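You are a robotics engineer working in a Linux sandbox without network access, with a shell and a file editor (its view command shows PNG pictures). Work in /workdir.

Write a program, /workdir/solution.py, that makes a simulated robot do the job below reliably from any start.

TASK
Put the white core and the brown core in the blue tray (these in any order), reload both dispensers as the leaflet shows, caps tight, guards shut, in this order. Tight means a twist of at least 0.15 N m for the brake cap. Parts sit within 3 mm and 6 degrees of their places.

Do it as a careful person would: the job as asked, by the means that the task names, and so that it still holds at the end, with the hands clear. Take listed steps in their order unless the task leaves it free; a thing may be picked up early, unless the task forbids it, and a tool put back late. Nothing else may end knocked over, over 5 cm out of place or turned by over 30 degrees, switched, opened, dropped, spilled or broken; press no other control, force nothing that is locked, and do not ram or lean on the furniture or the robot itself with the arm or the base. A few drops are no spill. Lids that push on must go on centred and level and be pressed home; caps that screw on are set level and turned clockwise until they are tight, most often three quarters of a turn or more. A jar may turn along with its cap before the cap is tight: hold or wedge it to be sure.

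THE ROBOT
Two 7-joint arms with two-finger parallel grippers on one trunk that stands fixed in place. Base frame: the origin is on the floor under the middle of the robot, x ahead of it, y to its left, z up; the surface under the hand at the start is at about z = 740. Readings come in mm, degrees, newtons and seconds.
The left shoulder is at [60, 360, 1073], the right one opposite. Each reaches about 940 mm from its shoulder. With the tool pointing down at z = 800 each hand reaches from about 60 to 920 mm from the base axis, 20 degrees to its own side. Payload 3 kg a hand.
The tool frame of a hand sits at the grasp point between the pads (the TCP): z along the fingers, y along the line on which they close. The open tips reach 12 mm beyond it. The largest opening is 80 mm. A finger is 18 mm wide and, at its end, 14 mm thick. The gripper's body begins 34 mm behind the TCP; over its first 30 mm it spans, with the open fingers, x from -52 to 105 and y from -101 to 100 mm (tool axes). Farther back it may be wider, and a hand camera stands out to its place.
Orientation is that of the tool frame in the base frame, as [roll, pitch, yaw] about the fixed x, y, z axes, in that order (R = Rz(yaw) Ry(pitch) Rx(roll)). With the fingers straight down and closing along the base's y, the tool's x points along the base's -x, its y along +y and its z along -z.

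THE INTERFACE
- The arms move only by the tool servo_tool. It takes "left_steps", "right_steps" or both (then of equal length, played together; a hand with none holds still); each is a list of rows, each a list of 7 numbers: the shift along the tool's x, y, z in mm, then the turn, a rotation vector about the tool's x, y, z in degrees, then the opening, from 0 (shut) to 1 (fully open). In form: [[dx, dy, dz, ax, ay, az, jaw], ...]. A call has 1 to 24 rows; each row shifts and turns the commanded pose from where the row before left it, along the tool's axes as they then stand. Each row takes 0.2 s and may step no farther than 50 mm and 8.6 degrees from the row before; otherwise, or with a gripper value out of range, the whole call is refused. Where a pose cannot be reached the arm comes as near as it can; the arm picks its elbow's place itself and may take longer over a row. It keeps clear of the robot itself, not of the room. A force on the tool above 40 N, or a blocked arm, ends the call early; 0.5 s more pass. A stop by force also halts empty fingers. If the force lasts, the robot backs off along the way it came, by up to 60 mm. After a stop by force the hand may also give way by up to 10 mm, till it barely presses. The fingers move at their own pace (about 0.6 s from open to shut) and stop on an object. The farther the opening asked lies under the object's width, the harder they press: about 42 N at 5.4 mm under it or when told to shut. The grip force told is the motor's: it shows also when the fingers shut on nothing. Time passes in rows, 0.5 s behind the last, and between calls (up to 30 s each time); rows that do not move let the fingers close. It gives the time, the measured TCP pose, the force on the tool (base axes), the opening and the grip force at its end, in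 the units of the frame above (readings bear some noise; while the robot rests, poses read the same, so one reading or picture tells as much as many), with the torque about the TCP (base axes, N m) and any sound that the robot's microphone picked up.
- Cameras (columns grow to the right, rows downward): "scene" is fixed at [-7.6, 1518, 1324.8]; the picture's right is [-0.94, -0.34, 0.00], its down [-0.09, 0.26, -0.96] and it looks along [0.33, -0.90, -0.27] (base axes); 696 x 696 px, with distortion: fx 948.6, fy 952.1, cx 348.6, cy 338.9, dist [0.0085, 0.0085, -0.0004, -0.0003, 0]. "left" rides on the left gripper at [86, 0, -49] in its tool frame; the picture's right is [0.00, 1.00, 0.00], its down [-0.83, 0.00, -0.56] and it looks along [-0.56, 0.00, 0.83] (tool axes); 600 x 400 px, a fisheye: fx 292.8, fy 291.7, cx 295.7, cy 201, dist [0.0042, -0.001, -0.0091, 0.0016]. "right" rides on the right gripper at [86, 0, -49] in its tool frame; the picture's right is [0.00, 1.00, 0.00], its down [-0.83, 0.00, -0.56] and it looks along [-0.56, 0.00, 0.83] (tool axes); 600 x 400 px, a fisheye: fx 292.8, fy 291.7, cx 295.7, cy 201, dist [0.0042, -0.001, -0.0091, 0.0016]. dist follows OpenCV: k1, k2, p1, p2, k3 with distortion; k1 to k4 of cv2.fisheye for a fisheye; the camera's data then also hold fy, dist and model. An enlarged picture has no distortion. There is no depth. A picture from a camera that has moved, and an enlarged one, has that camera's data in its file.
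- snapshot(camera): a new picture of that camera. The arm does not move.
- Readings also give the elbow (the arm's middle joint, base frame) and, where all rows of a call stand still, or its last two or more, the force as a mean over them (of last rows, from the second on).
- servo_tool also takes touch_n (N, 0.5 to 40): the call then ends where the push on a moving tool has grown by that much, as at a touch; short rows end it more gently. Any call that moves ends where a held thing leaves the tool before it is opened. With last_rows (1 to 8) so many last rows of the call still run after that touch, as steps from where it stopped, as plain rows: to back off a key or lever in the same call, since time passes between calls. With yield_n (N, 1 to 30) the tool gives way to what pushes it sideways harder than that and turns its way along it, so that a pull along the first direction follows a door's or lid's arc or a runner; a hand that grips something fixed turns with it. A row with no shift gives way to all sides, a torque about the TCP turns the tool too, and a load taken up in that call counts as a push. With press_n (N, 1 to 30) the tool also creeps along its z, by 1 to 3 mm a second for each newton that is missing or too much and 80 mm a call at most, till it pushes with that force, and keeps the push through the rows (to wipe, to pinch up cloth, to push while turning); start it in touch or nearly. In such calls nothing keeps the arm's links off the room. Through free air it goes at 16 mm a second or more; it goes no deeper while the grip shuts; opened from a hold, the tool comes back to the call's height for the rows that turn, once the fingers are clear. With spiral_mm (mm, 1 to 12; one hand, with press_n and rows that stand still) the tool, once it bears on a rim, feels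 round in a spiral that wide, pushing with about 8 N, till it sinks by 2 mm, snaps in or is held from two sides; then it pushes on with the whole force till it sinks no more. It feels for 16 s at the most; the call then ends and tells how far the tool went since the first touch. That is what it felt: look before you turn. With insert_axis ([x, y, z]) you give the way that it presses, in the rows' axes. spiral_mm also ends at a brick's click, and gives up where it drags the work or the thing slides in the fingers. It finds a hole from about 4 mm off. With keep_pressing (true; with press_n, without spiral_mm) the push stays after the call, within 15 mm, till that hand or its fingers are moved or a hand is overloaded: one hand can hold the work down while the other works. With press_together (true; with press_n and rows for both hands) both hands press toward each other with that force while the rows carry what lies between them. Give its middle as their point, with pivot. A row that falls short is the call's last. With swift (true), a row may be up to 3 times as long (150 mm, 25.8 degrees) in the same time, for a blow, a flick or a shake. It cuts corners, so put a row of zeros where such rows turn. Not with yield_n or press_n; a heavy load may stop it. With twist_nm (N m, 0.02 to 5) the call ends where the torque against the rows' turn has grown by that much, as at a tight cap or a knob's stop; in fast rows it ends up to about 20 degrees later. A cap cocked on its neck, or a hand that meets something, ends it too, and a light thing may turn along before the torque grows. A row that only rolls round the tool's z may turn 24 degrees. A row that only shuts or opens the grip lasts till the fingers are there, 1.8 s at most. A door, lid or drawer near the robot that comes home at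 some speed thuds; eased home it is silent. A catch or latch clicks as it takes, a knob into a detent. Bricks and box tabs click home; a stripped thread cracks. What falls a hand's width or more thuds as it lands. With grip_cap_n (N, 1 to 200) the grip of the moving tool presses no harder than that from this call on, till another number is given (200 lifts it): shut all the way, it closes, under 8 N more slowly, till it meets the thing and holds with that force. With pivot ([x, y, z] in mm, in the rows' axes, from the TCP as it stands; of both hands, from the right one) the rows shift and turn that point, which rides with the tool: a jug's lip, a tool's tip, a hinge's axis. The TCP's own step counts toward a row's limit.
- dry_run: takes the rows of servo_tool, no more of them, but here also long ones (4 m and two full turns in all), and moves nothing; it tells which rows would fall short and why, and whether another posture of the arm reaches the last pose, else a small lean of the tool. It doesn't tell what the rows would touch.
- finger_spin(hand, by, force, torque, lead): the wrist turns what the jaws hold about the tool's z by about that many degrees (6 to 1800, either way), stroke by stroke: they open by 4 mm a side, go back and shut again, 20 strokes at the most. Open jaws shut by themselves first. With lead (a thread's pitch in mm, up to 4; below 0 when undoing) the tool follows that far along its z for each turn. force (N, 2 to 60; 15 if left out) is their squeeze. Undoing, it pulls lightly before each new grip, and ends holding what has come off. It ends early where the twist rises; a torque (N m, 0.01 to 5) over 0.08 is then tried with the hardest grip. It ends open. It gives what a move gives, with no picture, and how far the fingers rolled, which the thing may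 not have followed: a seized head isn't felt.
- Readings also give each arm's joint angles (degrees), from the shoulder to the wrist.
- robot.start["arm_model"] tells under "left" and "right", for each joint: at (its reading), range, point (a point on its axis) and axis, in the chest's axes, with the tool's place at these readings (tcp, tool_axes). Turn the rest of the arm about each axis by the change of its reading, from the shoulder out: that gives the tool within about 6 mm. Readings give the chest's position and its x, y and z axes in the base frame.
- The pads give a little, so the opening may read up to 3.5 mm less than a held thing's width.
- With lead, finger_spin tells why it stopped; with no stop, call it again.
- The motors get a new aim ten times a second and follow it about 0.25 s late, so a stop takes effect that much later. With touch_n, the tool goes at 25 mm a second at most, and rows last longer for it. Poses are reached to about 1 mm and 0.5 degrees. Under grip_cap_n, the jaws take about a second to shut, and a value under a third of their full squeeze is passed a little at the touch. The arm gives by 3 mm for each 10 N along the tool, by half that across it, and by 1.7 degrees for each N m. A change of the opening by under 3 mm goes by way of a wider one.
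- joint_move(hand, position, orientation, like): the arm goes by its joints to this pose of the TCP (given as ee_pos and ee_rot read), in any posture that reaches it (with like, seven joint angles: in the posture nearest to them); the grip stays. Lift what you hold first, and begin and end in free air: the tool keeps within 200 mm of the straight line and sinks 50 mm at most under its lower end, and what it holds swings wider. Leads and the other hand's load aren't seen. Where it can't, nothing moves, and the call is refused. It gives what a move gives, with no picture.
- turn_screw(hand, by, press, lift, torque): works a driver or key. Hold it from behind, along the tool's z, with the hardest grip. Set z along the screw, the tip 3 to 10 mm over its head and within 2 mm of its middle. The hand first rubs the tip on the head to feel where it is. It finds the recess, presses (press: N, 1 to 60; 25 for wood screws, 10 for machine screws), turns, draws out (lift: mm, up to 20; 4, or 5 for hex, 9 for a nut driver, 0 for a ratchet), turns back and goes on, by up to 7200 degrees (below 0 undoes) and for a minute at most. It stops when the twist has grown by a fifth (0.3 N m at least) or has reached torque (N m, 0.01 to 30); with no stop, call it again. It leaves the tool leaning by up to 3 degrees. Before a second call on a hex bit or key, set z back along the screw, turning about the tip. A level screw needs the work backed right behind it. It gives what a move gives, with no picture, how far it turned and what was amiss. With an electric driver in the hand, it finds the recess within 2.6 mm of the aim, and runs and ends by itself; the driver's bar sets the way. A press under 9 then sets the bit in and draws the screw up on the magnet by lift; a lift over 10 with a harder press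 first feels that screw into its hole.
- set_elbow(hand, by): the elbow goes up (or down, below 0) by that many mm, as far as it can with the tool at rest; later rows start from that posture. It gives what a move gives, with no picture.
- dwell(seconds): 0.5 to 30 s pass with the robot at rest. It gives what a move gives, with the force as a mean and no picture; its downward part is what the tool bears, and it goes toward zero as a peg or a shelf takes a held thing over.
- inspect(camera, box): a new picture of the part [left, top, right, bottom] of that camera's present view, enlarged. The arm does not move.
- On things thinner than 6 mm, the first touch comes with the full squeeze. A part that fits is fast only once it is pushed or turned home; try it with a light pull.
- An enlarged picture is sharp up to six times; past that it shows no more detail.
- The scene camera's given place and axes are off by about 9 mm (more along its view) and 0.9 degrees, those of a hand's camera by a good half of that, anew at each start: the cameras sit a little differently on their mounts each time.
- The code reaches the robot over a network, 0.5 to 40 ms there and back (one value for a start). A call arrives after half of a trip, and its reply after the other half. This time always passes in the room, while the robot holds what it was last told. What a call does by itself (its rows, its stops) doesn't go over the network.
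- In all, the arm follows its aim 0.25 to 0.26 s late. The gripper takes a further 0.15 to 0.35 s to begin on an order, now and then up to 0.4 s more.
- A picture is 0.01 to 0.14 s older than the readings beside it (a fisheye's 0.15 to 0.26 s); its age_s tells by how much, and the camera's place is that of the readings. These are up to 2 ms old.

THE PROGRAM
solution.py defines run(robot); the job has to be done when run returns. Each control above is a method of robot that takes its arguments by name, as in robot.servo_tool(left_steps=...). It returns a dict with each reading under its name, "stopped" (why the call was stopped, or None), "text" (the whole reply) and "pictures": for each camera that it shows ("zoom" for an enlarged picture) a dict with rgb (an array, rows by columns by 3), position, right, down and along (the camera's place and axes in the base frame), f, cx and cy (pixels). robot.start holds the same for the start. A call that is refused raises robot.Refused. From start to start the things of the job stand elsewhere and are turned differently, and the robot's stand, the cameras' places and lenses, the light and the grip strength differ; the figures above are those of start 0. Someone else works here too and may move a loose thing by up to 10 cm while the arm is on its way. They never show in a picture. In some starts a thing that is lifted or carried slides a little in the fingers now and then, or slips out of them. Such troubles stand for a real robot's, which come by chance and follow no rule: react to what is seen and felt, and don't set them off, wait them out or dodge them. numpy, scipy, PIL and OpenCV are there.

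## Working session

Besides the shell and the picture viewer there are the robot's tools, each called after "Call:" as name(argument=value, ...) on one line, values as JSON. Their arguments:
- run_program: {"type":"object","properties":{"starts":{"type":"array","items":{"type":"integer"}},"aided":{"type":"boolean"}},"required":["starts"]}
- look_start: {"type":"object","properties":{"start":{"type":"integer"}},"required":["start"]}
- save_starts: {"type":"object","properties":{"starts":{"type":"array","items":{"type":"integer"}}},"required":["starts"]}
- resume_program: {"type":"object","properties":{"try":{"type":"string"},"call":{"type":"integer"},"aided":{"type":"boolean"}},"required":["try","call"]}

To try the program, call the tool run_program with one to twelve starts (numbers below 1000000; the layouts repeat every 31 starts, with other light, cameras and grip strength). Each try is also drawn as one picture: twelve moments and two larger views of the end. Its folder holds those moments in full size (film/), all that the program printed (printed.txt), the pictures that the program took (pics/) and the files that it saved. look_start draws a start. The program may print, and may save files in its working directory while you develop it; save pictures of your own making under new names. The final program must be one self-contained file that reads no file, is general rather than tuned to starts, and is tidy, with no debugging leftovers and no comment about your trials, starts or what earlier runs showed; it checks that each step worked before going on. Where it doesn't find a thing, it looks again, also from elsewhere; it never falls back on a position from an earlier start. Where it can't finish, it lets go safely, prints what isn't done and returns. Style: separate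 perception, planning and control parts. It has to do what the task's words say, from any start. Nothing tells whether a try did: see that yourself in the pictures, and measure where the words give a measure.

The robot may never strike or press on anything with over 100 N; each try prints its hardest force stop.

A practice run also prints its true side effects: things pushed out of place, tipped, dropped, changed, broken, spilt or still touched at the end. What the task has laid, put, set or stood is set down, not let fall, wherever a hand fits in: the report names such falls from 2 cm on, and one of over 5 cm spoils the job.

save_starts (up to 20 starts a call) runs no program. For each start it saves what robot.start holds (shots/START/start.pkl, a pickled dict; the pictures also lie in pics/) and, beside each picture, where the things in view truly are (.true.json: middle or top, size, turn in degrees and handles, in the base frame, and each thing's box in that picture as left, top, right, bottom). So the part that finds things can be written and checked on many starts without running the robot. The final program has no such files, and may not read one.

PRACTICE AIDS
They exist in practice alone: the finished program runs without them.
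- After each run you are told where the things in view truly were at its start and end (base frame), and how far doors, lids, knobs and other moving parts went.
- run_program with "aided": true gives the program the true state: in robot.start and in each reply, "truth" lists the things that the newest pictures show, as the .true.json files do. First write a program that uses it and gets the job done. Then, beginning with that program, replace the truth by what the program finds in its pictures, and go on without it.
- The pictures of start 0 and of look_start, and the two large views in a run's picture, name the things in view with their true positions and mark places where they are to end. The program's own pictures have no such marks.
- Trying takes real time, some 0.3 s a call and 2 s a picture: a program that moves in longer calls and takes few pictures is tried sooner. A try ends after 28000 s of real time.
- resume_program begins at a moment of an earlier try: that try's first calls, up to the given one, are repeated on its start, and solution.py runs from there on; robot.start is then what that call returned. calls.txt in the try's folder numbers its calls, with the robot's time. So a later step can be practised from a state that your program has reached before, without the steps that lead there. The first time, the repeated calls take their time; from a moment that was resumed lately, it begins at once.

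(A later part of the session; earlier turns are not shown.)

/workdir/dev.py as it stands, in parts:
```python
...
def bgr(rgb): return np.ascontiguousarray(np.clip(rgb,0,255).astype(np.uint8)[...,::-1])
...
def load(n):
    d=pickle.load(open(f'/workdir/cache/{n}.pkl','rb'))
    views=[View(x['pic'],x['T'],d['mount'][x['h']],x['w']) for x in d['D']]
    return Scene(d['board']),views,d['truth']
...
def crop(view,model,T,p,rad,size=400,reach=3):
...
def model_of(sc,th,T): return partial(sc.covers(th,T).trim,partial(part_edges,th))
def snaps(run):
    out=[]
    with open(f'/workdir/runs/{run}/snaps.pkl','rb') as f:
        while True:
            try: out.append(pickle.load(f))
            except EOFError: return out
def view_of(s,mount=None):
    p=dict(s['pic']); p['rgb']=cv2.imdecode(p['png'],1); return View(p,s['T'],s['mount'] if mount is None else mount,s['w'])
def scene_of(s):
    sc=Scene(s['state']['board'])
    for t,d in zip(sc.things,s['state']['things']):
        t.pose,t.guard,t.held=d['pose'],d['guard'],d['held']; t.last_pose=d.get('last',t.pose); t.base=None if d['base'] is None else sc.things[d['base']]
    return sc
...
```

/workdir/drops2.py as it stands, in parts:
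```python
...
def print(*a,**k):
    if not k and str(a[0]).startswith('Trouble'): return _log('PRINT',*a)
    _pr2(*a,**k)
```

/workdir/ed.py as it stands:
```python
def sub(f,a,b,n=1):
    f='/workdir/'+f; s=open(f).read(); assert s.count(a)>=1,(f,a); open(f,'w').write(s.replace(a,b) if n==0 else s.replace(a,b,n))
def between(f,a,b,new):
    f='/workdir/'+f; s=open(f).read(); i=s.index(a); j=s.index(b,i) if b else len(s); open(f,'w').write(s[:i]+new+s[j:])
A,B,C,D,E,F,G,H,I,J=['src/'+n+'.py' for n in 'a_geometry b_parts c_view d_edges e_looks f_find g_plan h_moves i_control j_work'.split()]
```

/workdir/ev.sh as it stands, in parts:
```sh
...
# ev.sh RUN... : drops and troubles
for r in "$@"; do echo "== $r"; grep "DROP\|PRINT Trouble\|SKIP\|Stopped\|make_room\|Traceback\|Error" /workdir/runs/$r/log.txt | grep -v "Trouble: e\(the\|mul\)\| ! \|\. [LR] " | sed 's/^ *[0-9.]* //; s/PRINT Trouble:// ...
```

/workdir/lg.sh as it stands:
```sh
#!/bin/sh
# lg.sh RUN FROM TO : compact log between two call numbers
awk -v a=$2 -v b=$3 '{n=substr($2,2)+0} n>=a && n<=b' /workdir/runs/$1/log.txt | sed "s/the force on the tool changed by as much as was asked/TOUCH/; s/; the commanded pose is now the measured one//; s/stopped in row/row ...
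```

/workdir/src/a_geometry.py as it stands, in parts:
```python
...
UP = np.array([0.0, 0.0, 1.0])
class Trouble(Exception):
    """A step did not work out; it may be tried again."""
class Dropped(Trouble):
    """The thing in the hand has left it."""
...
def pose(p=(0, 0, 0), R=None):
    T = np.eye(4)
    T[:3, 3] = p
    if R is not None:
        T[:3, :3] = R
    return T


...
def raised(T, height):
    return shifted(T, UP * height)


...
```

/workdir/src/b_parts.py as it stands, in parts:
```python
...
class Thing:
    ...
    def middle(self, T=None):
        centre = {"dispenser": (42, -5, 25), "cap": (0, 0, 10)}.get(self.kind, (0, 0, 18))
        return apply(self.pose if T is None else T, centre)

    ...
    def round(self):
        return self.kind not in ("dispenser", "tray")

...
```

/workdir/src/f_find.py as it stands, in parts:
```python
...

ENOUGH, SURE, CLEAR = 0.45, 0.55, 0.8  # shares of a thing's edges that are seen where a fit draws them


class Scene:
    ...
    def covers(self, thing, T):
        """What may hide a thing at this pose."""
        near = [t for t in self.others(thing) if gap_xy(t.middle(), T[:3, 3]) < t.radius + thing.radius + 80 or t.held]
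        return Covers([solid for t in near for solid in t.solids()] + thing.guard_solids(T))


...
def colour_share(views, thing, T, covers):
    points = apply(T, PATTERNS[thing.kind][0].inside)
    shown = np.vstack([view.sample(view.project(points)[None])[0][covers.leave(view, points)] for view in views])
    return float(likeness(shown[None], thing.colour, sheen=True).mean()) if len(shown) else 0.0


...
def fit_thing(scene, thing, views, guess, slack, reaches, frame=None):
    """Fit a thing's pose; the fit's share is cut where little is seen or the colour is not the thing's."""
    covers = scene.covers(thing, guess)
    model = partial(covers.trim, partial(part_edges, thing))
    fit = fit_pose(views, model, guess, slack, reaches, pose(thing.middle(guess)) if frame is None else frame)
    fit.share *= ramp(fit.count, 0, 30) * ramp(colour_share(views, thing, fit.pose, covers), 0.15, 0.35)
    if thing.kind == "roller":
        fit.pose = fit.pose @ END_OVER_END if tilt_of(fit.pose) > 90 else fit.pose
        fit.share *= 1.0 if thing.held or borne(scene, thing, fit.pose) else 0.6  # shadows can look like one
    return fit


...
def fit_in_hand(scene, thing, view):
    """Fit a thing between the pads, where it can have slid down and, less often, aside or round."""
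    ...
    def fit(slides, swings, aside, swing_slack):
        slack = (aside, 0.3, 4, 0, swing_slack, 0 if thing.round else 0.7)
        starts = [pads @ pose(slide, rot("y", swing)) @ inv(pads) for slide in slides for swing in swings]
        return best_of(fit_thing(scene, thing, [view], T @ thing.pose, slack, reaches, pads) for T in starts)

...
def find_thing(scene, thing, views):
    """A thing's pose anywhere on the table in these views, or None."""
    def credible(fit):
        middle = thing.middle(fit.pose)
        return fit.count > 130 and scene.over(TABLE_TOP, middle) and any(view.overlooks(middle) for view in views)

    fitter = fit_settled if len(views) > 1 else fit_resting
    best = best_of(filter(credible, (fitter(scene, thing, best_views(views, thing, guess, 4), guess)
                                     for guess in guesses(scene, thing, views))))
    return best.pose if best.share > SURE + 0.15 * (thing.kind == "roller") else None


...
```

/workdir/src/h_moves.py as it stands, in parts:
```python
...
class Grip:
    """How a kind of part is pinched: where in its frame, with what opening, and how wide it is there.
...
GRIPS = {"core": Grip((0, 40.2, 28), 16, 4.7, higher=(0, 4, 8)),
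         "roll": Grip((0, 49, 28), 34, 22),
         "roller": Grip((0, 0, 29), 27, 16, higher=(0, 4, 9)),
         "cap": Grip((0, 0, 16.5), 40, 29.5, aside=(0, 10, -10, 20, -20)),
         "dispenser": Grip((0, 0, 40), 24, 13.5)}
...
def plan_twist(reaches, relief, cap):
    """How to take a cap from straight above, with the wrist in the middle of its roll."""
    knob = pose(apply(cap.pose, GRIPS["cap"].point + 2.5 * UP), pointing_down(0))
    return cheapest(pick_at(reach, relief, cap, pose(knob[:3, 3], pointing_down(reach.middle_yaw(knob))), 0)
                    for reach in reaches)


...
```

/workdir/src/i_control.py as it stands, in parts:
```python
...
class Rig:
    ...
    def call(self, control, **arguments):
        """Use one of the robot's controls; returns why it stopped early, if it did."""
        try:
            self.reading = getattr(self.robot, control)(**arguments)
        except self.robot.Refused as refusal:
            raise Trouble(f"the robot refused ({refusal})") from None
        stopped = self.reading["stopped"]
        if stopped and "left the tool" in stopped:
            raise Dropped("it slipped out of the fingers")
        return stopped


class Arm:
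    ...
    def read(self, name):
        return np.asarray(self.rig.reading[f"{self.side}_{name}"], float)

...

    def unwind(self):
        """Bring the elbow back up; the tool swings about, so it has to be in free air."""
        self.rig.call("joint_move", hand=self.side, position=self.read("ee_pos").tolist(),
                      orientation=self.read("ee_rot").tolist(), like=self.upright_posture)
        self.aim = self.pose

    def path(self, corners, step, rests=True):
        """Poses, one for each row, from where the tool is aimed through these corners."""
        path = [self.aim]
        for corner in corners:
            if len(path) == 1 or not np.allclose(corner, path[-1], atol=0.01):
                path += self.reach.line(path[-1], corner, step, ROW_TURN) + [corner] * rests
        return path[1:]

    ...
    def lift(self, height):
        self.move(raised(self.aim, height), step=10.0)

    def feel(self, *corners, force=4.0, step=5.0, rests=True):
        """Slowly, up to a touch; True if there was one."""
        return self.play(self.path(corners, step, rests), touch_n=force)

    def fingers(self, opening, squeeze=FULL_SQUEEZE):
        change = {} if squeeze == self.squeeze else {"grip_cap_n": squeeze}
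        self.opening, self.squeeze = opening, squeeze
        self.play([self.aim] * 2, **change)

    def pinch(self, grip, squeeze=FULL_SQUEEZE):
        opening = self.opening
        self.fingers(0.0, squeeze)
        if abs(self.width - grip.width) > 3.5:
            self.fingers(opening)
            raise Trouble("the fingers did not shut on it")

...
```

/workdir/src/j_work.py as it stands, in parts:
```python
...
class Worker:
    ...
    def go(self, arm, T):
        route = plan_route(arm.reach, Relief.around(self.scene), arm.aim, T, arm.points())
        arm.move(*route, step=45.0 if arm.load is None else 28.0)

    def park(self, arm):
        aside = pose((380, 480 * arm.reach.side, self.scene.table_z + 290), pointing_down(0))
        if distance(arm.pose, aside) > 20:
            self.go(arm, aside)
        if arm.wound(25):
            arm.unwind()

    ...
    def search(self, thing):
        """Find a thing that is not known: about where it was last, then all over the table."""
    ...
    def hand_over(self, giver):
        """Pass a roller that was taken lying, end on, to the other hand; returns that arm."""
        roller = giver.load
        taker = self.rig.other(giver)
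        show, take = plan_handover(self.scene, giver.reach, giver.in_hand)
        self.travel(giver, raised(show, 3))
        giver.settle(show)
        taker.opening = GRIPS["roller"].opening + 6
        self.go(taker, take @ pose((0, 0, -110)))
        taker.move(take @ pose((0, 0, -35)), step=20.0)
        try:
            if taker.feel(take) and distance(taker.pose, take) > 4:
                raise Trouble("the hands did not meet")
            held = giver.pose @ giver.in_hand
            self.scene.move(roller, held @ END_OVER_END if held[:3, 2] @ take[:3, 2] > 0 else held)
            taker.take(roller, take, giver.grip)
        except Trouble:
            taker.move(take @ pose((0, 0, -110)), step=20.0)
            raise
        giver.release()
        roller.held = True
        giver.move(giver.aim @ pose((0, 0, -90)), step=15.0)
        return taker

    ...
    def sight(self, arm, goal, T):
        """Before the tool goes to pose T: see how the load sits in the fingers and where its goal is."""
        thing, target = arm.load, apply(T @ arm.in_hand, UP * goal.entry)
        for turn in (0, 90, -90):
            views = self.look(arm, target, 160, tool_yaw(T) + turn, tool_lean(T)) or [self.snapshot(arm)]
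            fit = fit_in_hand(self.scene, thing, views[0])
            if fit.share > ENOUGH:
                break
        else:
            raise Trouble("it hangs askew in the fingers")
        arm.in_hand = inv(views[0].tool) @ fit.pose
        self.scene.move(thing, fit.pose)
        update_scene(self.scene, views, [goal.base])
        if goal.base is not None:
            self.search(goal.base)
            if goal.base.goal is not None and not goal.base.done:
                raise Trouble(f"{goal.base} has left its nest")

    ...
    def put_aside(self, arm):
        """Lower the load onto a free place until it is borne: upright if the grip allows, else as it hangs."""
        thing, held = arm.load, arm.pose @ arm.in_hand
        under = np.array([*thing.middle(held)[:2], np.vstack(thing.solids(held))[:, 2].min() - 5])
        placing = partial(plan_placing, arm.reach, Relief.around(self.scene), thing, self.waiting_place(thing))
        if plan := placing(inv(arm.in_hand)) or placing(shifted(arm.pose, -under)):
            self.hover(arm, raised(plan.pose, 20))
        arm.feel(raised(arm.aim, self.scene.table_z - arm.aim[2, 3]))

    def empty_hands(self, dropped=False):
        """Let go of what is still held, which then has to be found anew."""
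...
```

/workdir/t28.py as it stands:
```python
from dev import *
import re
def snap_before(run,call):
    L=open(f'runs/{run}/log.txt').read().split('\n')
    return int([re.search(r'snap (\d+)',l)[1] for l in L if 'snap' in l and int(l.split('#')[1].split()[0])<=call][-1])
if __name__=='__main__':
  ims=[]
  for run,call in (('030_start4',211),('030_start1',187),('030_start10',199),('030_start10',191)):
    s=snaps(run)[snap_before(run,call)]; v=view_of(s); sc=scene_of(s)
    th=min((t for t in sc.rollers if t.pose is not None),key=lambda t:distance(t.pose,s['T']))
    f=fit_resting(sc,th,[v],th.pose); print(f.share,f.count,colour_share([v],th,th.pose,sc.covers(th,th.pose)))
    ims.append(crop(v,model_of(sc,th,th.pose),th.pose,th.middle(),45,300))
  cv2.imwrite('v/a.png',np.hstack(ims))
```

```bash
cd /workdir && for r in 41 49; do n=$(grep "fell short" runs/039_start$r/log.txt | head -1 | sed 's/^[^#]*#\([0-9]*\).*/\1/'); ./lg.sh 039_start$r $((n-5)) $((n)) 190 | grep -v "guard the\| ! "; echo; done; n=$(grep "does not go" runs/039_start41/log.txt | head -1 | sed 's/^[^#]*#\([0-9]*\).*/\1/'); ./lg.sh 039_start41 $((n-42)) $((n+16)) 170 | grep -v "guard the\| ! \|snap" | sed 's/^ *[0-9.]* //; s/; the commanded.*//'
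```

```text
 715.0 #355 . R 2 [501.4 0.1 869.8] [179.8 45. -90. ] F [0.4 0.9 0.2] w 27.1 J [ 7 22 27] 
 716.9 #356 . R 7 [500.3 -64.8 932.1] [-180. 45. -90.] F [ 0.6 -0.7 0.2] w 27.1 J [ 2 7 24] 
 716.9 #356 > set_down left its place on the pin
 722.3 #357 . R 20 [ 381.6 -479.9 1029.9] [-179.8 0.1 -179.9] F [-0.2 0.6 0. ] w 27.1 J [-45 -37 25] 
 724.2 #358 . R joint 0 {'position': [381.6, -479.9, 1029.9], 'orientation': [-179.8, 0.1, -179.9], 'like': [20.4, 0.8, 4.3, 124.6, -0.1, 54.6, 24.7]} [ 381.5 -480.3 1029.8] [-179.8 0.2 179.
 728.3 #359 . L 14 [748. 3.4 899.6] [180. 10.6 115.6] F [-0.5 0.3 0.2] w 15.6 J [163 -88 -89] 
 729.8 #360 . L 3 [748.2 4.8 898.5] [179.9 10.7 115.7] F [ 0.1 -0.1 0.3] w 15.6 J [163 -88 -89] 
 729.8 #360 PRINT Trouble: the left arm fell short
 729.8 #360 > empty_hands False
 729.8 #360 > put_aside left

 381.6 #189 . L 2 [483.4 21. 881.9] [-179.9 44.9 89.9] F [-2.5 0.9 -1.4] w 15.5 J [ 141 -43 -109] 
 382.9 #190 . R 2 [483. 0.4 869.9] [179.6 44.9 -90. ] F [ 0. 0.7 -0.5] w 27.3 J [20 18 15] 
 384.8 #191 . R 7 [483.3 -63.4 933.8] [179.6 44.9 -90.1] F [ 0. -0.2 -0.6] w 27.3 J [16 4 11] 
 384.8 #191 > set_down left a free place
 390.3 #192 . R 20 [ 381.1 -479.8 1031.5] [-180. -0.2 -179.6] F [-0.5 0.5 0.2] w 27.3 J [-39 -36 18] 
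 393.9 #193 . L 16 [ 504.4 -130.2 860.8] [-179.9 14.2 60.7] F [ 0.2 -0.2 0.8] w 15.5 J [163 -93 -91] 
 395.4 #194 . L 5 [ 505.4 -129.9 860.6] [-179.9 14.3 60.7] F [ 1.1 -0.5 -0.3] w 15.5 J [163 -93 -91] 
 395.4 #194 PRINT Trouble: the left arm fell short
 395.4 #194 > empty_hands False
 395.4 #194 > put_aside left

#215 see the black roller: [522.1 5.7 748.8] yaw 9.2 tilt 90.0 | err [-0.1 -0.4 0.8] true tilt 90 moved [-0.3 0.4 0. ]
#216 . L 2 [528.7 4.4 822.2] [ 179.9 0.1 -171. ] F [-0.1 0.9 -0.4] w 27.5 J [36 29 0] 
#217 . L 2 [527.8 5.4 822.2] [ 179.9 0.1 -171. ] F [ 0.6 -0.3 0.5] w 27.5 J [36 28 0] 
#218 . L 2 [527.8 5.4 822.1] [ 179.9 0.1 -171. ] F [ 0.8 -0.7 0.6] w 27.5 J [36 28 0] 
#219 . L 15 t4 [528.8 6.6 754.7] [ 179.9 0.1 -171. ] F [-0.2 -0.1 0.4] w 27.5 J [36 37 0] 
#220 . L 2 [528.8 6.6 754.7] [ 179.9 0.1 -171. ] F [-0.3 0.6 -0.7] w 14.9 J [36 37 0] 
#221 . L 6 [527.8 7.7 800.3] [ 179.9 0.1 -171. ] F [ 1. -0.8 -0.2] w 14.9 J [36 31 0] 
#221 > hand_over left
#222 . L 22 [500.2 1.7 875.1] [179.6 45. 89.6] F [-1.3 -1.2 -1.6] w 14.9 J [-40 59 64] 
#223 . L 2 [501.3 1. 871.5] [179.6 45. 89.5] F [0.1 0.3 0.2] w 14.9 J [-40 59 63] 
#224 . L 2 [500.6 0.4 871.5] [179.6 45. 89.5] F [ 0.5 0.2 -0.3] w 14.9 J [-39 59 63] 
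#225 . R 20 [501.2 -98.1 961.2] [-179.7 44.8 -89.6] F [ 0.5 -0.2 -0.9] w 32.5 J [29 1 -6] 
#226 . R 5 [501.2 -45.3 907.7] [-179.7 44.8 -89.7] F [0.5 0.1 0.4] w 32.5 J [31 11 -2] 
#227 . R 8 t4 [500.2 -20.7 882. ] [-179.7 44.8 -89.7] F [-0.3 0.2 -0.5] w 32.5 J [32 16 0] 
#228 . R 2 [500.3 -20.7 882. ] [-179.7 44.8 -89.7] F [ 0.9 -0.4 -0.9] w 15.3 J [32 16 0] 
#229 . L 2 [500.5 0.1 871.3] [179.6 45. 89.5] F [-0.4 -0.3 -0.1] w 26.8 J [-39 59 63] 
#230 . L 7 [500.8 62.3 934.5] [179.6 45. 89.5] F [-0.3 -0.7 -0.4] w 26.8 J [-59 59 77] 
#230 > set_down right a free place
#231 . L 20 [ 381.2 480.5 1029.8] [-180. 0.1 179.7] F [ 1.1 -0.8 0.6] w 26.8 J [-145 54 128] 
#232 . L joint 0 {'position': [381.2, 480.5, 1029.8], 'orientation': [-180.0, 0.1, 179.7], 'like': [5.6, -16.4, 7.6, 141.4, 2.6, 54.8, 11.4]} [ 381.2 480.1 1029.9]
#233 . R 22 [495.7 2.2 841.4] [-179.9 -0.2 0.1] F [-0.8 -0.6 -0.4] w 15.3 J [45 23 -5] 
#235 in hand share 0.50 n 32 moved [ 0. 1.3 -14. ] the black roller: [494.4 4.1 798.3] yaw 0.1 tilt 0.5 | err [ -1.7 2. -13.7] true tilt 2
#236 . R 7 [527.1 0.3 856.2] [179.3 -0.1 0.1] F [-0.6 -0.7 -0.1] w 15.3 J [45 25 -7] 
#237 . R 14 t4 [527.9 0.3 792. ] [179.3 -0.1 0.1] F [-0.1 -0.6 -1. ] w 15.3 J [43 33 -5] 
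#237 > lower right [cost 0.0 [527.3 0.3 783.5] above 0] a free place
#238 . R 2 [528. 0.5 789.6] [179.3 -0.1 0.1] F [ 1.1 0.4 -0.2] w 15.3 J [43 33 -5] 
#239 . R 5 t4 [528.8 -0.4 775.1] [179.3 -0.1 0.1] F [-0.1 -0.1 -0.8] w 15.3 J [44 35 -6] 
#240 . R 3 [529.7 0.4 791.9] [179.3 -0.1 0.2] F [0.3 0.5 0.6] w 15.3 J [44 33 -6] 
#240 = lower False
#241 . R 6 [502.9 1.1 860.5] [-180. -0.1 0.1] F [ 0. -0.6 1.1] w 15.3 J [45 22 -5] 
#243 in hand share 0.50 n 38 moved [ 0. 0.2 -6.4] the black roller: [501.7 3.3 811. ] yaw 0.1 tilt 0.5 | err [ -2.3 2.2 -19. ] true tilt 2
#244 . R 6 [528.9 -1.8 862.4] [179.3 0. 0.1] F [ 0. -0.2 0.8] w 15.3 J [45 24 -8] 
#245 . R 14 t4 [527.8 -1.8 797.2] [179.3 0. 0.1] F [ 0.3 0.2 -0.6] w 15.3 J [43 32 -6] 
#245 > lower right [cost 0.0 [527.5 -0.1 789.7] above 0] a free place
#246 . R 2 [528. -0.4 794.5] [179.3 0. 0.1] F [ 0.1 -0.1 -0.4] w 15.3 J [43 33 -5] 
#247 . R 5 t4 [528.3 -1.2 781.6] [179.3 0. 0.1] F [-1.1 -0.2 -0.2] w 15.3 J [43 34 -5] 
#248 . R 3 [527.5 -1.8 796.8] [179.3 0. 0.1] F [-0.9 0.5 -0.3] w 15.3 J [44 32 -6] 
#248 = lower False
#249 . R 6 [509.6 0.6 879.2] [179.8 0.1 0.1] F [-0.2 0.3 -0.1] w 15.3 J [45 20 -6] 
#251 in hand share 0.51 n 45 moved [-0. 0.1 -6.5] the black roller: [508. 3.1 823.3] yaw 0.1 tilt 0.3 | err [ -2. 3. -25.7] true tilt 2
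#252 . R 6 [528.7 -2.2 868.5] [179.4 -0.3 0.2] F [-0.5 0.3 -0.1] w 15.3 J [44 23 -6] 
#253 . R 14 t4 [527.9 -2.3 805.8] [179.5 -0.1 0.1] F [ 0.5 0.1 -0.2] w 15.3 J [44 31 -6] 
#253 > lower right [cost 0.0 [527.6 -0.3 796.2] above 0] a free place
#254 . R 2 [528.4 -3.1 802.9] [179.5 -0.1 0.1] F [-0.1 0.4 -0.1] w 15.3 J [44 31 -6] 
#255 . R 2 [527.9 -0.7 801.8] [179.5 -0.1 0.1] F [ 0.3 0. -0.1] w 15.3 J [44 32 -6] 
#256 . R 5 t4 [528.1 -0.7 788.2] [179.5 -0.1 0.1] F [-0.9 0.3 0.1] w 15.3 J [43 33 -5] 
#257 . R 3 [528. -0.3 803.8] [179.5 -0.1 0.1] F [-0.5 -0.7 -0.2] w 15.3 J [43 31 -5] 
#257 = lower False
#257 PRINT Trouble: it does not go into a free place
#257 > empty_hands False
#257 > put_aside right
#258 . R 6 [512.7 -0.5 869.6] [179.5 -0.1 0.1] F [ 0.2 -0.1 -0.4] w 15.3 J [46 22 -7] 
#259 . R 24 t4 [510.6 -3.1 770.2] [179.5 -0.1 0.1] F [ 0.1 -0.7 1.2] w 15.3 J [44 34 -5] row 22 TOUCH
#260 . R 2 [510. -2.1 770.1] [179.5 -0.1 0.1] F [ 0.4 0.7 -0.7] w 27.3 J [44 34 -5] 
#261 . R 24 [530.4 -8. 958. ] [-179.8 -8.3 -165.1] F [0.6 0.5 0.5] w 79.9 J [ 70 22 -37] 
#262 . R 5 [534.4 -9.7 981.5] [179.9 -9.8 163.8] F [ 0.3 -0.4 -0.2] w 79.9 J [ 73 21 -42] 
#265 . R 16 [510.8 24.3 981.2] [-179.9 -10.1 -96.1] F [ 0. -0.8 -0.9] w 79.9 J [ 69 19 -29] 
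#268 . R 16 [483.1 -2.5 982.2] [179.9 -10.6 3.7] F [-0.2 -0.1 0.6] w 79.9 J [ 62 4 -21] 
#270 see the black roller: [509.8 -2.5 740.3] yaw 0.0 tilt 0.0 | err [-0.2 0.5 0.3] true tilt 0 
#270 > carry the teal dispenser its nest
#270 > pick the teal dispenser [cost 0.0 spare 90 in 1 open 24]
#271 . R 16 [ 653.2 -233.6 823.8] [-179.6 0. -70.5] F [-0.1 0.4 -1. ] w 23.5 J [ 40 35 -28] 
#273 see the teal dispenser: [ 650.6 -233.1 740.3] yaw -70.7 tilt 0.0 guard 69 | err [-0.8 1.2 -4.7] true tilt 0 yaw err 0.3 moved [-0.9 1.2 0. ]
```

```bash
cd /workdir && grep "guard the teal\|slipped\|> carry\|> push" runs/039_start49/log.txt | sed 's/^ *[0-9.]* //; s/  */ /g; s/the //g' | cut -c1-60 | tr '\n' ';' | cut -c1-2600; echo; grep -h "w [0-9.]* J" runs/039_start2[789]/log.txt | sed 's/.* w \([0-9.]*\) J.*/\1/' | awk '$1>0.05 && $1<7' | sort -n | uniq -c | tr '\n' ';'
```

```text
#56 guard teal dispenser 69.6;#56 > carry white core tray;#79 > carry brown core tray;#98 > carry black roller a free place;#125 > carry teal dispenser its nest;#143 ! set_down Dropped it slipped out of fingers;#143 ! carry Dropped it slipped out of fingers;#143 PRINT Trouble: it slipped out of fingers;#153 guard teal dispenser 94.4;#153 > carry black roller a free place;#153 > carry teal dispenser a free place;#175 guard teal dispenser 86.8;#175 > carry black roller a free place;#210 guard teal dispenser 86.6;#210 > carry teal dispenser its nest;#233 > carry black roller a free place;#254 guard teal dispenser 86.9;#254 > carry orange dispenser its nest;#280 guard teal dispenser 86.6;#280 > carry black roller its place on pin;#300 > carry black roller its place on pin;#320 > carry red roll its place on hub;#340 guard teal dispenser 86.6;#340 > carry yellow roll its place on hub;#355 guard teal dispenser 86.3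;#368 guard teal dispenser 86.2;#368 > carry grey cap its place on stud;#380 guard teal dispenser 87.5;#389 guard teal dispenser 86.6;#443 > carry grey cap its place on stud;#455 guard teal dispenser 85.3;#464 guard teal dispenser 85.3;#514 > look_at_guard teal dispenser;#519 guard teal dispenser 86.4;#519 guard teal dispenser 86.4;#519 > push_guard teal dispenser;#524 > look_at_guard teal dispenser;#527 guard teal dispenser 4.8;#527 guard teal dispenser 4.8;#531 guard teal dispenser None;#531 > push_guard orange dispenser;#539 guard teal dispenser None;

     13 0.1;     13 0.4;      5 4.6;      7 4.7;      5 4.8;     21 4.9;     10 5.0;      9 5.1;
```

```bash
cd /workdir && export OMP_NUM_THREADS=1 OPENBLAS_NUM_THREADS=1 && grep -l "set_elbow" *.py old/* src_0400/* 2>/dev/null; grep -l "set_elbow" runs/*/calls.txt | head; cat > t67.py <<'EOF'
from t28 import *
S=snaps('039_start41'); ims=[]
for call in (235,243):
    s=S[snap_before('039_start41',call)]; sc=scene_of(s); v=view_of(s); th=[t for t in sc.things if t.held][0]
    f=fit_in_hand(sc,th,v); ims+=[bgr(v.rgb),crop(v,model_of(sc,th,f.pose),f.pose,th.middle(),40,400)]
    print(f.share,f.count,colour_share([v],th,th.pose,sc.covers(th,th.pose)))
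cv2.imwrite('v/a.png',np.vstack([np.hstack(ims[:2]),np.hstack(ims[2:])]))
EOF
python t67.py
```

```text
0.5 32 1.0
0.5 38 1.0
```

View /workdir/v/a.png

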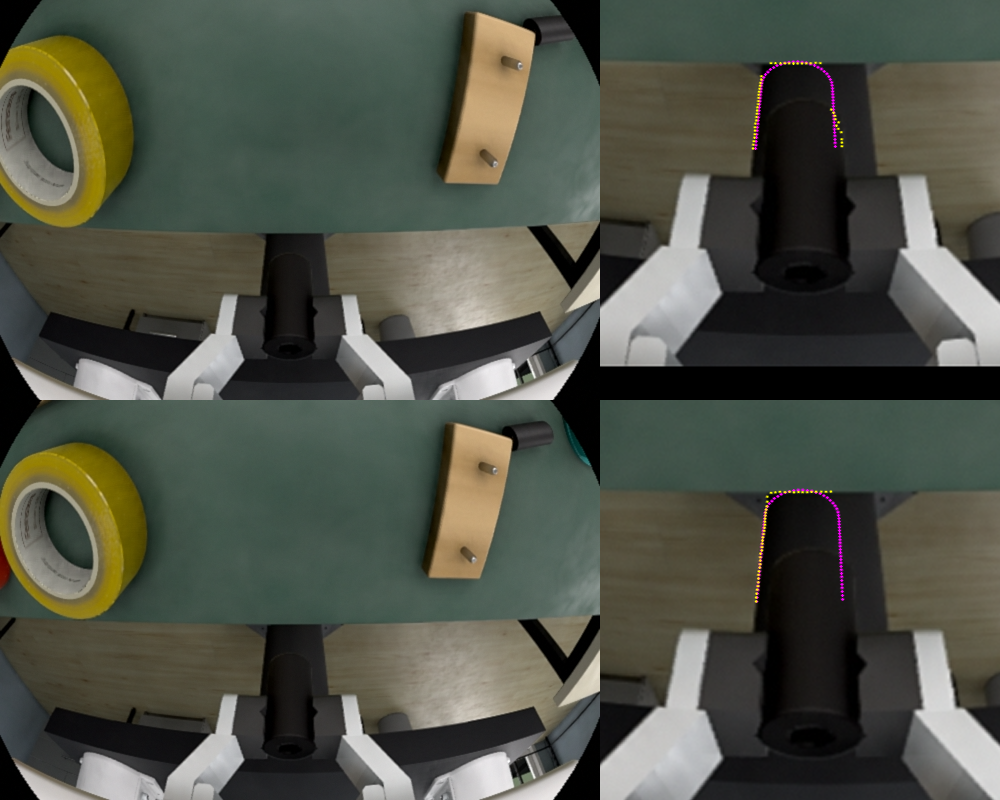

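```bash
cd /workdir && ./lg.sh 039_start49 176 188 150 | grep " L \| R " | cut -c1-140; cat > solution.py <<'EOF'
import numpy as np
def run(robot):
    def show(r,what): print(what,round(r['time'],1),r['left_ee_pos'],r['left_ee_rot'],r['left_joint angles'],r['left_elbow'],r['left_width'],r['stopped'],'|',r['text'].split('time:')[0][:200])
    show(robot.start,'start')
    for by in (100,300,300):
        try: show(robot.set_elbow(hand='left',by=by),by)
        except robot.Refused as e: print('refused',e)
    show(robot.servo_tool(left_steps=[[0,0,-5,0,0,0,0]]*4),'servo')
EOF
sed -n '189,193p' runs/039_start49/calls.txt | cut -c1-120
```

```text
 357.2 #176 . R 10 [ 444.7 -135.8 825.9] [180. 0. -64.3] F [-0.6 0.4 0.7] w 26.5 J [33 12 -2] 
 359.3 #179 . R 2 [ 444.7 -137.2 821.9] [180. 0. -64.3] F [-0.1 0. 0.3] w 26.5 J [33 12 -2] 
 362.8 #180 . R 15 t4 [ 443.7 -136.7 753.9] [180. 0. -64.3] F [-0.3 -0.6 0.9] w 26.5 J [33 25 -1] 
 364.1 #181 . R 2 [ 443.7 -136.7 753.9] [180. 0. -64.3] F [ 0.2 0.4 -0.5] w 15.1 J [33 25 -1] 
 365.8 #182 . R 6 [ 445.3 -137.9 798.7] [180. 0. -64.3] F [-0.2 0.6 -0.7] w 15.1 J [33 16 -3] 
 369.2 #183 . R 13 [482.3 1.3 872.9] [179.6 45. -90.1] F [-0.6 -0.2 0.1] w 15.1 J [21 18 15] 
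 370.1 #184 . R 2 [481.3 0.7 871.1] [179.6 44.9 -90. ] F [-0.8 -0.1 0.7] w 15.1 J [21 18 15] 
 371.0 #185 . R 2 [483. 0.2 870.1] [179.6 44.9 -90. ] F [-0.1 -0.3 0.2] w 15.1 J [20 18 15] 
 376.6 #186 . L 20 [484.6 97.8 959.5] [180. 44.9 89.9] F [0.4 0.3 0.2] w 32.9 J [111 -33 -87] 
 378.1 #187 . L 5 [483.5 45.1 905.5] [-179.9 44.9 89.9] F [-0.4 0.1 -0.6] w 32.9 J [ 133 -39 -103] 
 380.3 #188 . L 8 t4 [483.8 21. 881.9] [180. 44.9 89.9] F [0.1 0.1 1. ] w 32.9 J [ 141 -43 -109] 
189 381.6 s servo_tool
190 382.9 s servo_tool
191 384.8 s servo_tool
192 390.3 s servo_tool
193 393.9 s servo_tool
```

Call:
resume_program(try="039_start49", call=191, aided=true)

```text
start 49: the program ran to its end; ended at 389 s after 4 calls; force stops 1, the hardest at 40 N; side effects: press roller is still touched; picture: runs/040_start49/film.png
truly, at the start (base frame, mm): white core middle [412.0, 294.0, 770.0], turned -176.0 degrees; scrap tray top [648.0, -391.0, 744.0], turned -123.0 degrees; brown core middle [402.0, -312.0, 770.0], turned 120.0 degrees; orange hand dispenser middle [424.0, 337.0, 770.0], turned -16.0 degrees; pressure roller middle [514.0, -101.0, 770.0], turned -35.0 degrees; yellow refill roll middle [398.0, -50.0, 757.0], turned 81.0 degrees; teal hand dispenser middle [424.0, -351.0, 770.0], turned -150.0 degrees; pressure roller middle [588.0, 11.0, 770.0], turned 40.0 degrees; red refill roll middle [390.0, 130.0, 757.0], turned -79.0 degrees; brake cap middle [694.0, 386.0, 751.0], turned -60.0 degrees; brake cap middle [695.0, 246.0, 751.0], turned 101.0 degrees; orange hand dispenser guard middle [517.0, 364.0, 770.0], turned to 70.0 degrees (shut 14.0, open 70.0); leaflet middle [794.0, -30.0, 873.0], turned -90.0 degrees; blue tray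 middle [648.0, -391.0, 755.0], turned -123.0 degrees; teal hand dispenser guard middle [379.0, -437.0, 770.0], turned to 70.0 degrees (shut 14.0, open 70.0)
truly, at the end (base frame, mm): white core middle [623.0, -431.0, 762.0], turned -139.0 degrees; scrap tray top [648.0, -391.0, 744.0], turned -123.0 degrees; brown core middle [674.0, -350.0, 762.0], turned -8.0 degrees; orange hand dispenser middle [425.0, 337.0, 770.0], turned -15.0 degrees; pressure roller middle [484.0, 28.0, 888.0], turned 16.0 degrees; yellow refill roll middle [398.0, -50.0, 757.0], turned 81.0 degrees; teal hand dispenser middle [444.0, -349.0, 770.0], turned -135.0 degrees; pressure roller middle [588.0, 11.0, 770.0], turned 40.0 degrees; red refill roll middle [390.0, 130.0, 757.0], turned -79.0 degrees; brake cap middle [694.0, 386.0, 751.0], turned -60.0 degrees; brake cap middle [695.0, 246.0, 751.0], turned 101.0 degrees; leaflet middle [794.0, -30.0, 873.0], turned -90.0 degrees; orange hand dispenser guard middle [518.0, 365.0, 770.0], turned to 70.0 degrees (shut 14.0, open 70.0); blue tray middle [648.0, -391.0, 755.0], turned -123.0 degrees; teal hand dispenser guard middle [437.0, -453.0, 770.0], turned to 87.0 degrees (shut 14.0, open 70.0)
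truly, parts that move: orange hand dispenser guard turns from 14 (shut) to 70 (open) degrees: 70 at the start, 70 to 70 on the way, 70 at the end; teal hand dispenser guard turns from 14 (shut) to 70 (open) degrees: 70 at the start, 70 to 95 on the way, 87 at the end
start 384.8 [483.7, 20.9, 881.8] [180.0, 44.9, 89.9] [141.7, -43.1, -109.4, 141.3, 25.7, 3.9, -96.1] [292.2, 443.6, 1283.3] 15.7 None | 
100 386.5 [483.6, 20.6, 881.6] [180.0, 44.9, 89.9] [161.5, -24.1, -126.2, 135.1, 72.6, 20.1, -128.8] [248.0, 350.5, 1342.8] 15.7 None | 
300 387.3 [483.7, 20.6, 881.6] [180.0, 44.9, 89.9] [161.5, -24.1, -126.1, 135.1, 72.5, 20.0, -128.7] [248.0, 350.5, 1342.8] 15.7 None | 
300 388.1 [483.6, 20.6, 881.6] [180.0, 44.9, 89.9] [161.5, -24.2, -126.1, 135.1, 72.5, 20.0, -128.7] [248.0, 350.5, 1342.8] 15.7 None | 
servo 389.4 [483.6, 35.0, 895.0] [180.0, 44.9, 89.9] [152.6, -23.2, -118.9, 137.5, 68.0, 20.2, -125.5] [236.3, 368.5, 1348.2] 15.7 None |
```

```bash
cd /workdir && cat > t68.py <<'EOF'
import re,os
out=[]
for run in sorted(os.listdir('runs')):
    if run[:3]<'030' or not os.path.exists(f'runs/{run}/log.txt'): continue
    last={}; ho=None; n=0
    for l in open(f'runs/{run}/log.txt'):
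        if m:=re.search(r'> hand_over (\w)',l): ho='R' if m[1]=='l' else 'L'
        if m:=re.search(r'\. ([LR]) (servo|joint).*J \[(.*?)\]',l):
            J=[int(v) for v in m[3].split()]
            if m[1]==ho: out.append((ho,last.get(ho),J)); ho=None
            last[m[1]]=J
for o in sorted(out,key=lambda o:(o[0],o[1][2])): print(o[0],o[1],'->',o[2],end='; ')
EOF
python t68.py; echo; grep -h "J \[" runs/039_start*/log.txt | grep " joint " | wc -l; grep -h -c "fell short" runs/03[3-9]*/log.txt | tr '\n' ' '; python - <<'EOF'
import pickle
s=pickle.load(open('/workdir/shots/0/start.pkl','rb'))
for k in ('left','right'): print(s['arm_model'][k]['range'])
EOF
```

```text
L [4, -37, -25] -> [112, -42, -92]; L [-1, -36, -17] -> [114, -33, -91]; L [-3, -35, -16] -> [111, -33, -87]; L [-8, -35, -12] -> [114, -25, -90]; L [-9, -35, -11] -> [33, 5, 1]; L [-9, -35, -10] -> [115, -11, -91]; R [-7, -35, -13] -> [114, -27, -90]; R [-25, -34, 4] -> [41, 1, -19]; R [-25, -35, 5] -> [41, 1, -19]; R [-32, -35, 11] -> [29, 1, -6]; 
47
0 0 0 0 0 0 0 0 0 0 0 0 0 0 0 0 0 0 0 0 0 0 0 0 0 0 0 0 0 0 0 3 0 0 0 3 0 0 0 0 0 3 0 0 0 3 0 0 0 0 [[-164.0, 164.0], [-99.0, 99.0], [-164.0, 164.0], [6.0, 174.0], [-164.0, 164.0], [-33.0, 179.0], [-209.0, 119.0]]
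[[-164.0, 164.0], [-99.0, 99.0], [-164.0, 164.0], [6.0, 174.0], [-164.0, 164.0], [-33.0, 179.0], [-209.0, 119.0]]
```

```bash
cd /workdir && cat > e58.py <<'EOF'
from ed import *
between(I,'    def unwind(self):','    def path(','''    def swing(self, T):
        """Go to a pose by the joints, ending with the elbow up; the tool may swing wide, so the air has to be free."""
        self.rig.call("joint_move", hand=self.side, position=T[:3, 3].tolist(), like=self.upright_posture,
                      orientation=Rotation.from_matrix(T[:3, :3]).as_euler("xyz", degrees=True).tolist())
        self.aim = self.pose

''')
sub(I,'''        stopped = self.reading["stopped"]
        if stopped and "left the tool" in stopped:
            raise Dropped("it slipped out of the fingers")
        return stopped
''','''        stopped = self.reading["stopped"]
        if "left the tool" in (stopped or "") or any(arm.load and arm.width < arm.grip.width / 2 for arm in self.arms):
            raise Dropped("it slipped out of the fingers")
        return stopped
''')
sub(J,'            arm.unwind()','            arm.swing(aside)')
sub(J,'''        taker.opening = GRIPS["roller"].opening + 6
        self.go(taker, take @ pose((0, 0, -110)))
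''','''        taker.fingers(GRIPS["roller"].opening + 6)
        taker.swing(take @ pose((0, 0, -110)))
''')
sub(H,'Grip((0, 0, 16.5), 40','Grip((0, 0, 17.5), 40')
sub(H,'GRIPS["cap"].point + 2.5 * UP','GRIPS["cap"].point + 1.5 * UP')
sub(F,'''ENOUGH, SURE, CLEAR = 0.45, 0.55, 0.8  # shares of a thing's edges that are seen where a fit draws them
''','''ENOUGH, SURE, CLEAR = 0.45, 0.55, 0.8  # shares of a thing's edges that are seen where a fit draws them
SURE_OF_ROLLER = 0.7  # more, since shadows and the robot's own dark parts can look like one
''')
sub(F,'best.share > SURE + 0.15 * (thing.kind == "roller") else None','best.share > (SURE_OF_ROLLER if thing.kind == "roller" else SURE) else None')
sub(F,'else 0.6  # shadows can look like one','else 0.6')
sub(J,'''            if fit.share > ENOUGH:
                break
        else:
            raise Trouble("it hangs''','''            if fit.share > (SURE_OF_ROLLER if thing.kind == "roller" else ENOUGH):
                break
        else:
            raise Trouble("it hangs''')
sub(J,'''        arm.feel(raised(arm.aim, self.scene.table_z - arm.aim[2, 3]))
''','''        arm.feel(raised(arm.aim, self.scene.table_z - arm.aim[2, 3]))
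        arm.lift(1.5)  # in case it is the fingertips that touch
''')
sub(I,'''        opening = self.opening
        self.fingers(0.0, squeeze)
''','''        opening = self.opening
        if self.read("contact_force")[2] > 2:  # fingertips that rest on something could catch on it
            self.lift(1.5)
        self.fingers(0.0, squeeze)
''')
EOF
python e58.py; sed -n '/def empty_hands/,/def stand_clear/p' src/j_work.py; awk 'length>120' src/*.py; grep -h "F \[" runs/039_start2[789]/log.txt | grep -v "touch_n\|press_n" | sed 's/.*F \[\([^]]*\)\].*/\1/' | awk '{v=$3; b=(v>3)?">3":(v>2)?"2-3":(v>1.5)?"1.5-2":"<1.5"; c[b]++} END{for(k in c) print k,c[k]}'
```

```text
    def empty_hands(self, dropped=False):
        """Let go of what is still held, which then has to be found anew."""
        for arm in self.rig.arms:
            if (thing := arm.load) is not None:
                if not dropped:
                    with suppress(Trouble):
                        self.put_aside(arm)
                self.scene.move(thing, arm.pose @ arm.in_hand)
                arm.release()
                thing.pose = None

    def stand_clear(self):
2-3 3
>3 1
<1.5 804
1.5-2 1
```

```bash
cd /workdir && python - <<'EOF'
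from ed import *
between(I,'        self.rig.call("joint_move"','    def path(','''        angles = Rotation.from_matrix(T[:3, :3]).as_euler("xyz", degrees=True)
        try:
            self.rig.call("joint_move", hand=self.side, position=T[:3, 3].tolist(), orientation=angles.tolist(),
                          like=self.upright_posture)
        finally:
            self.aim = self.pose

''')
EOF
cat src/*.py dbg.py drops2.py > solution.py && python -m py_compile solution.py
```

```text
(no output)
```

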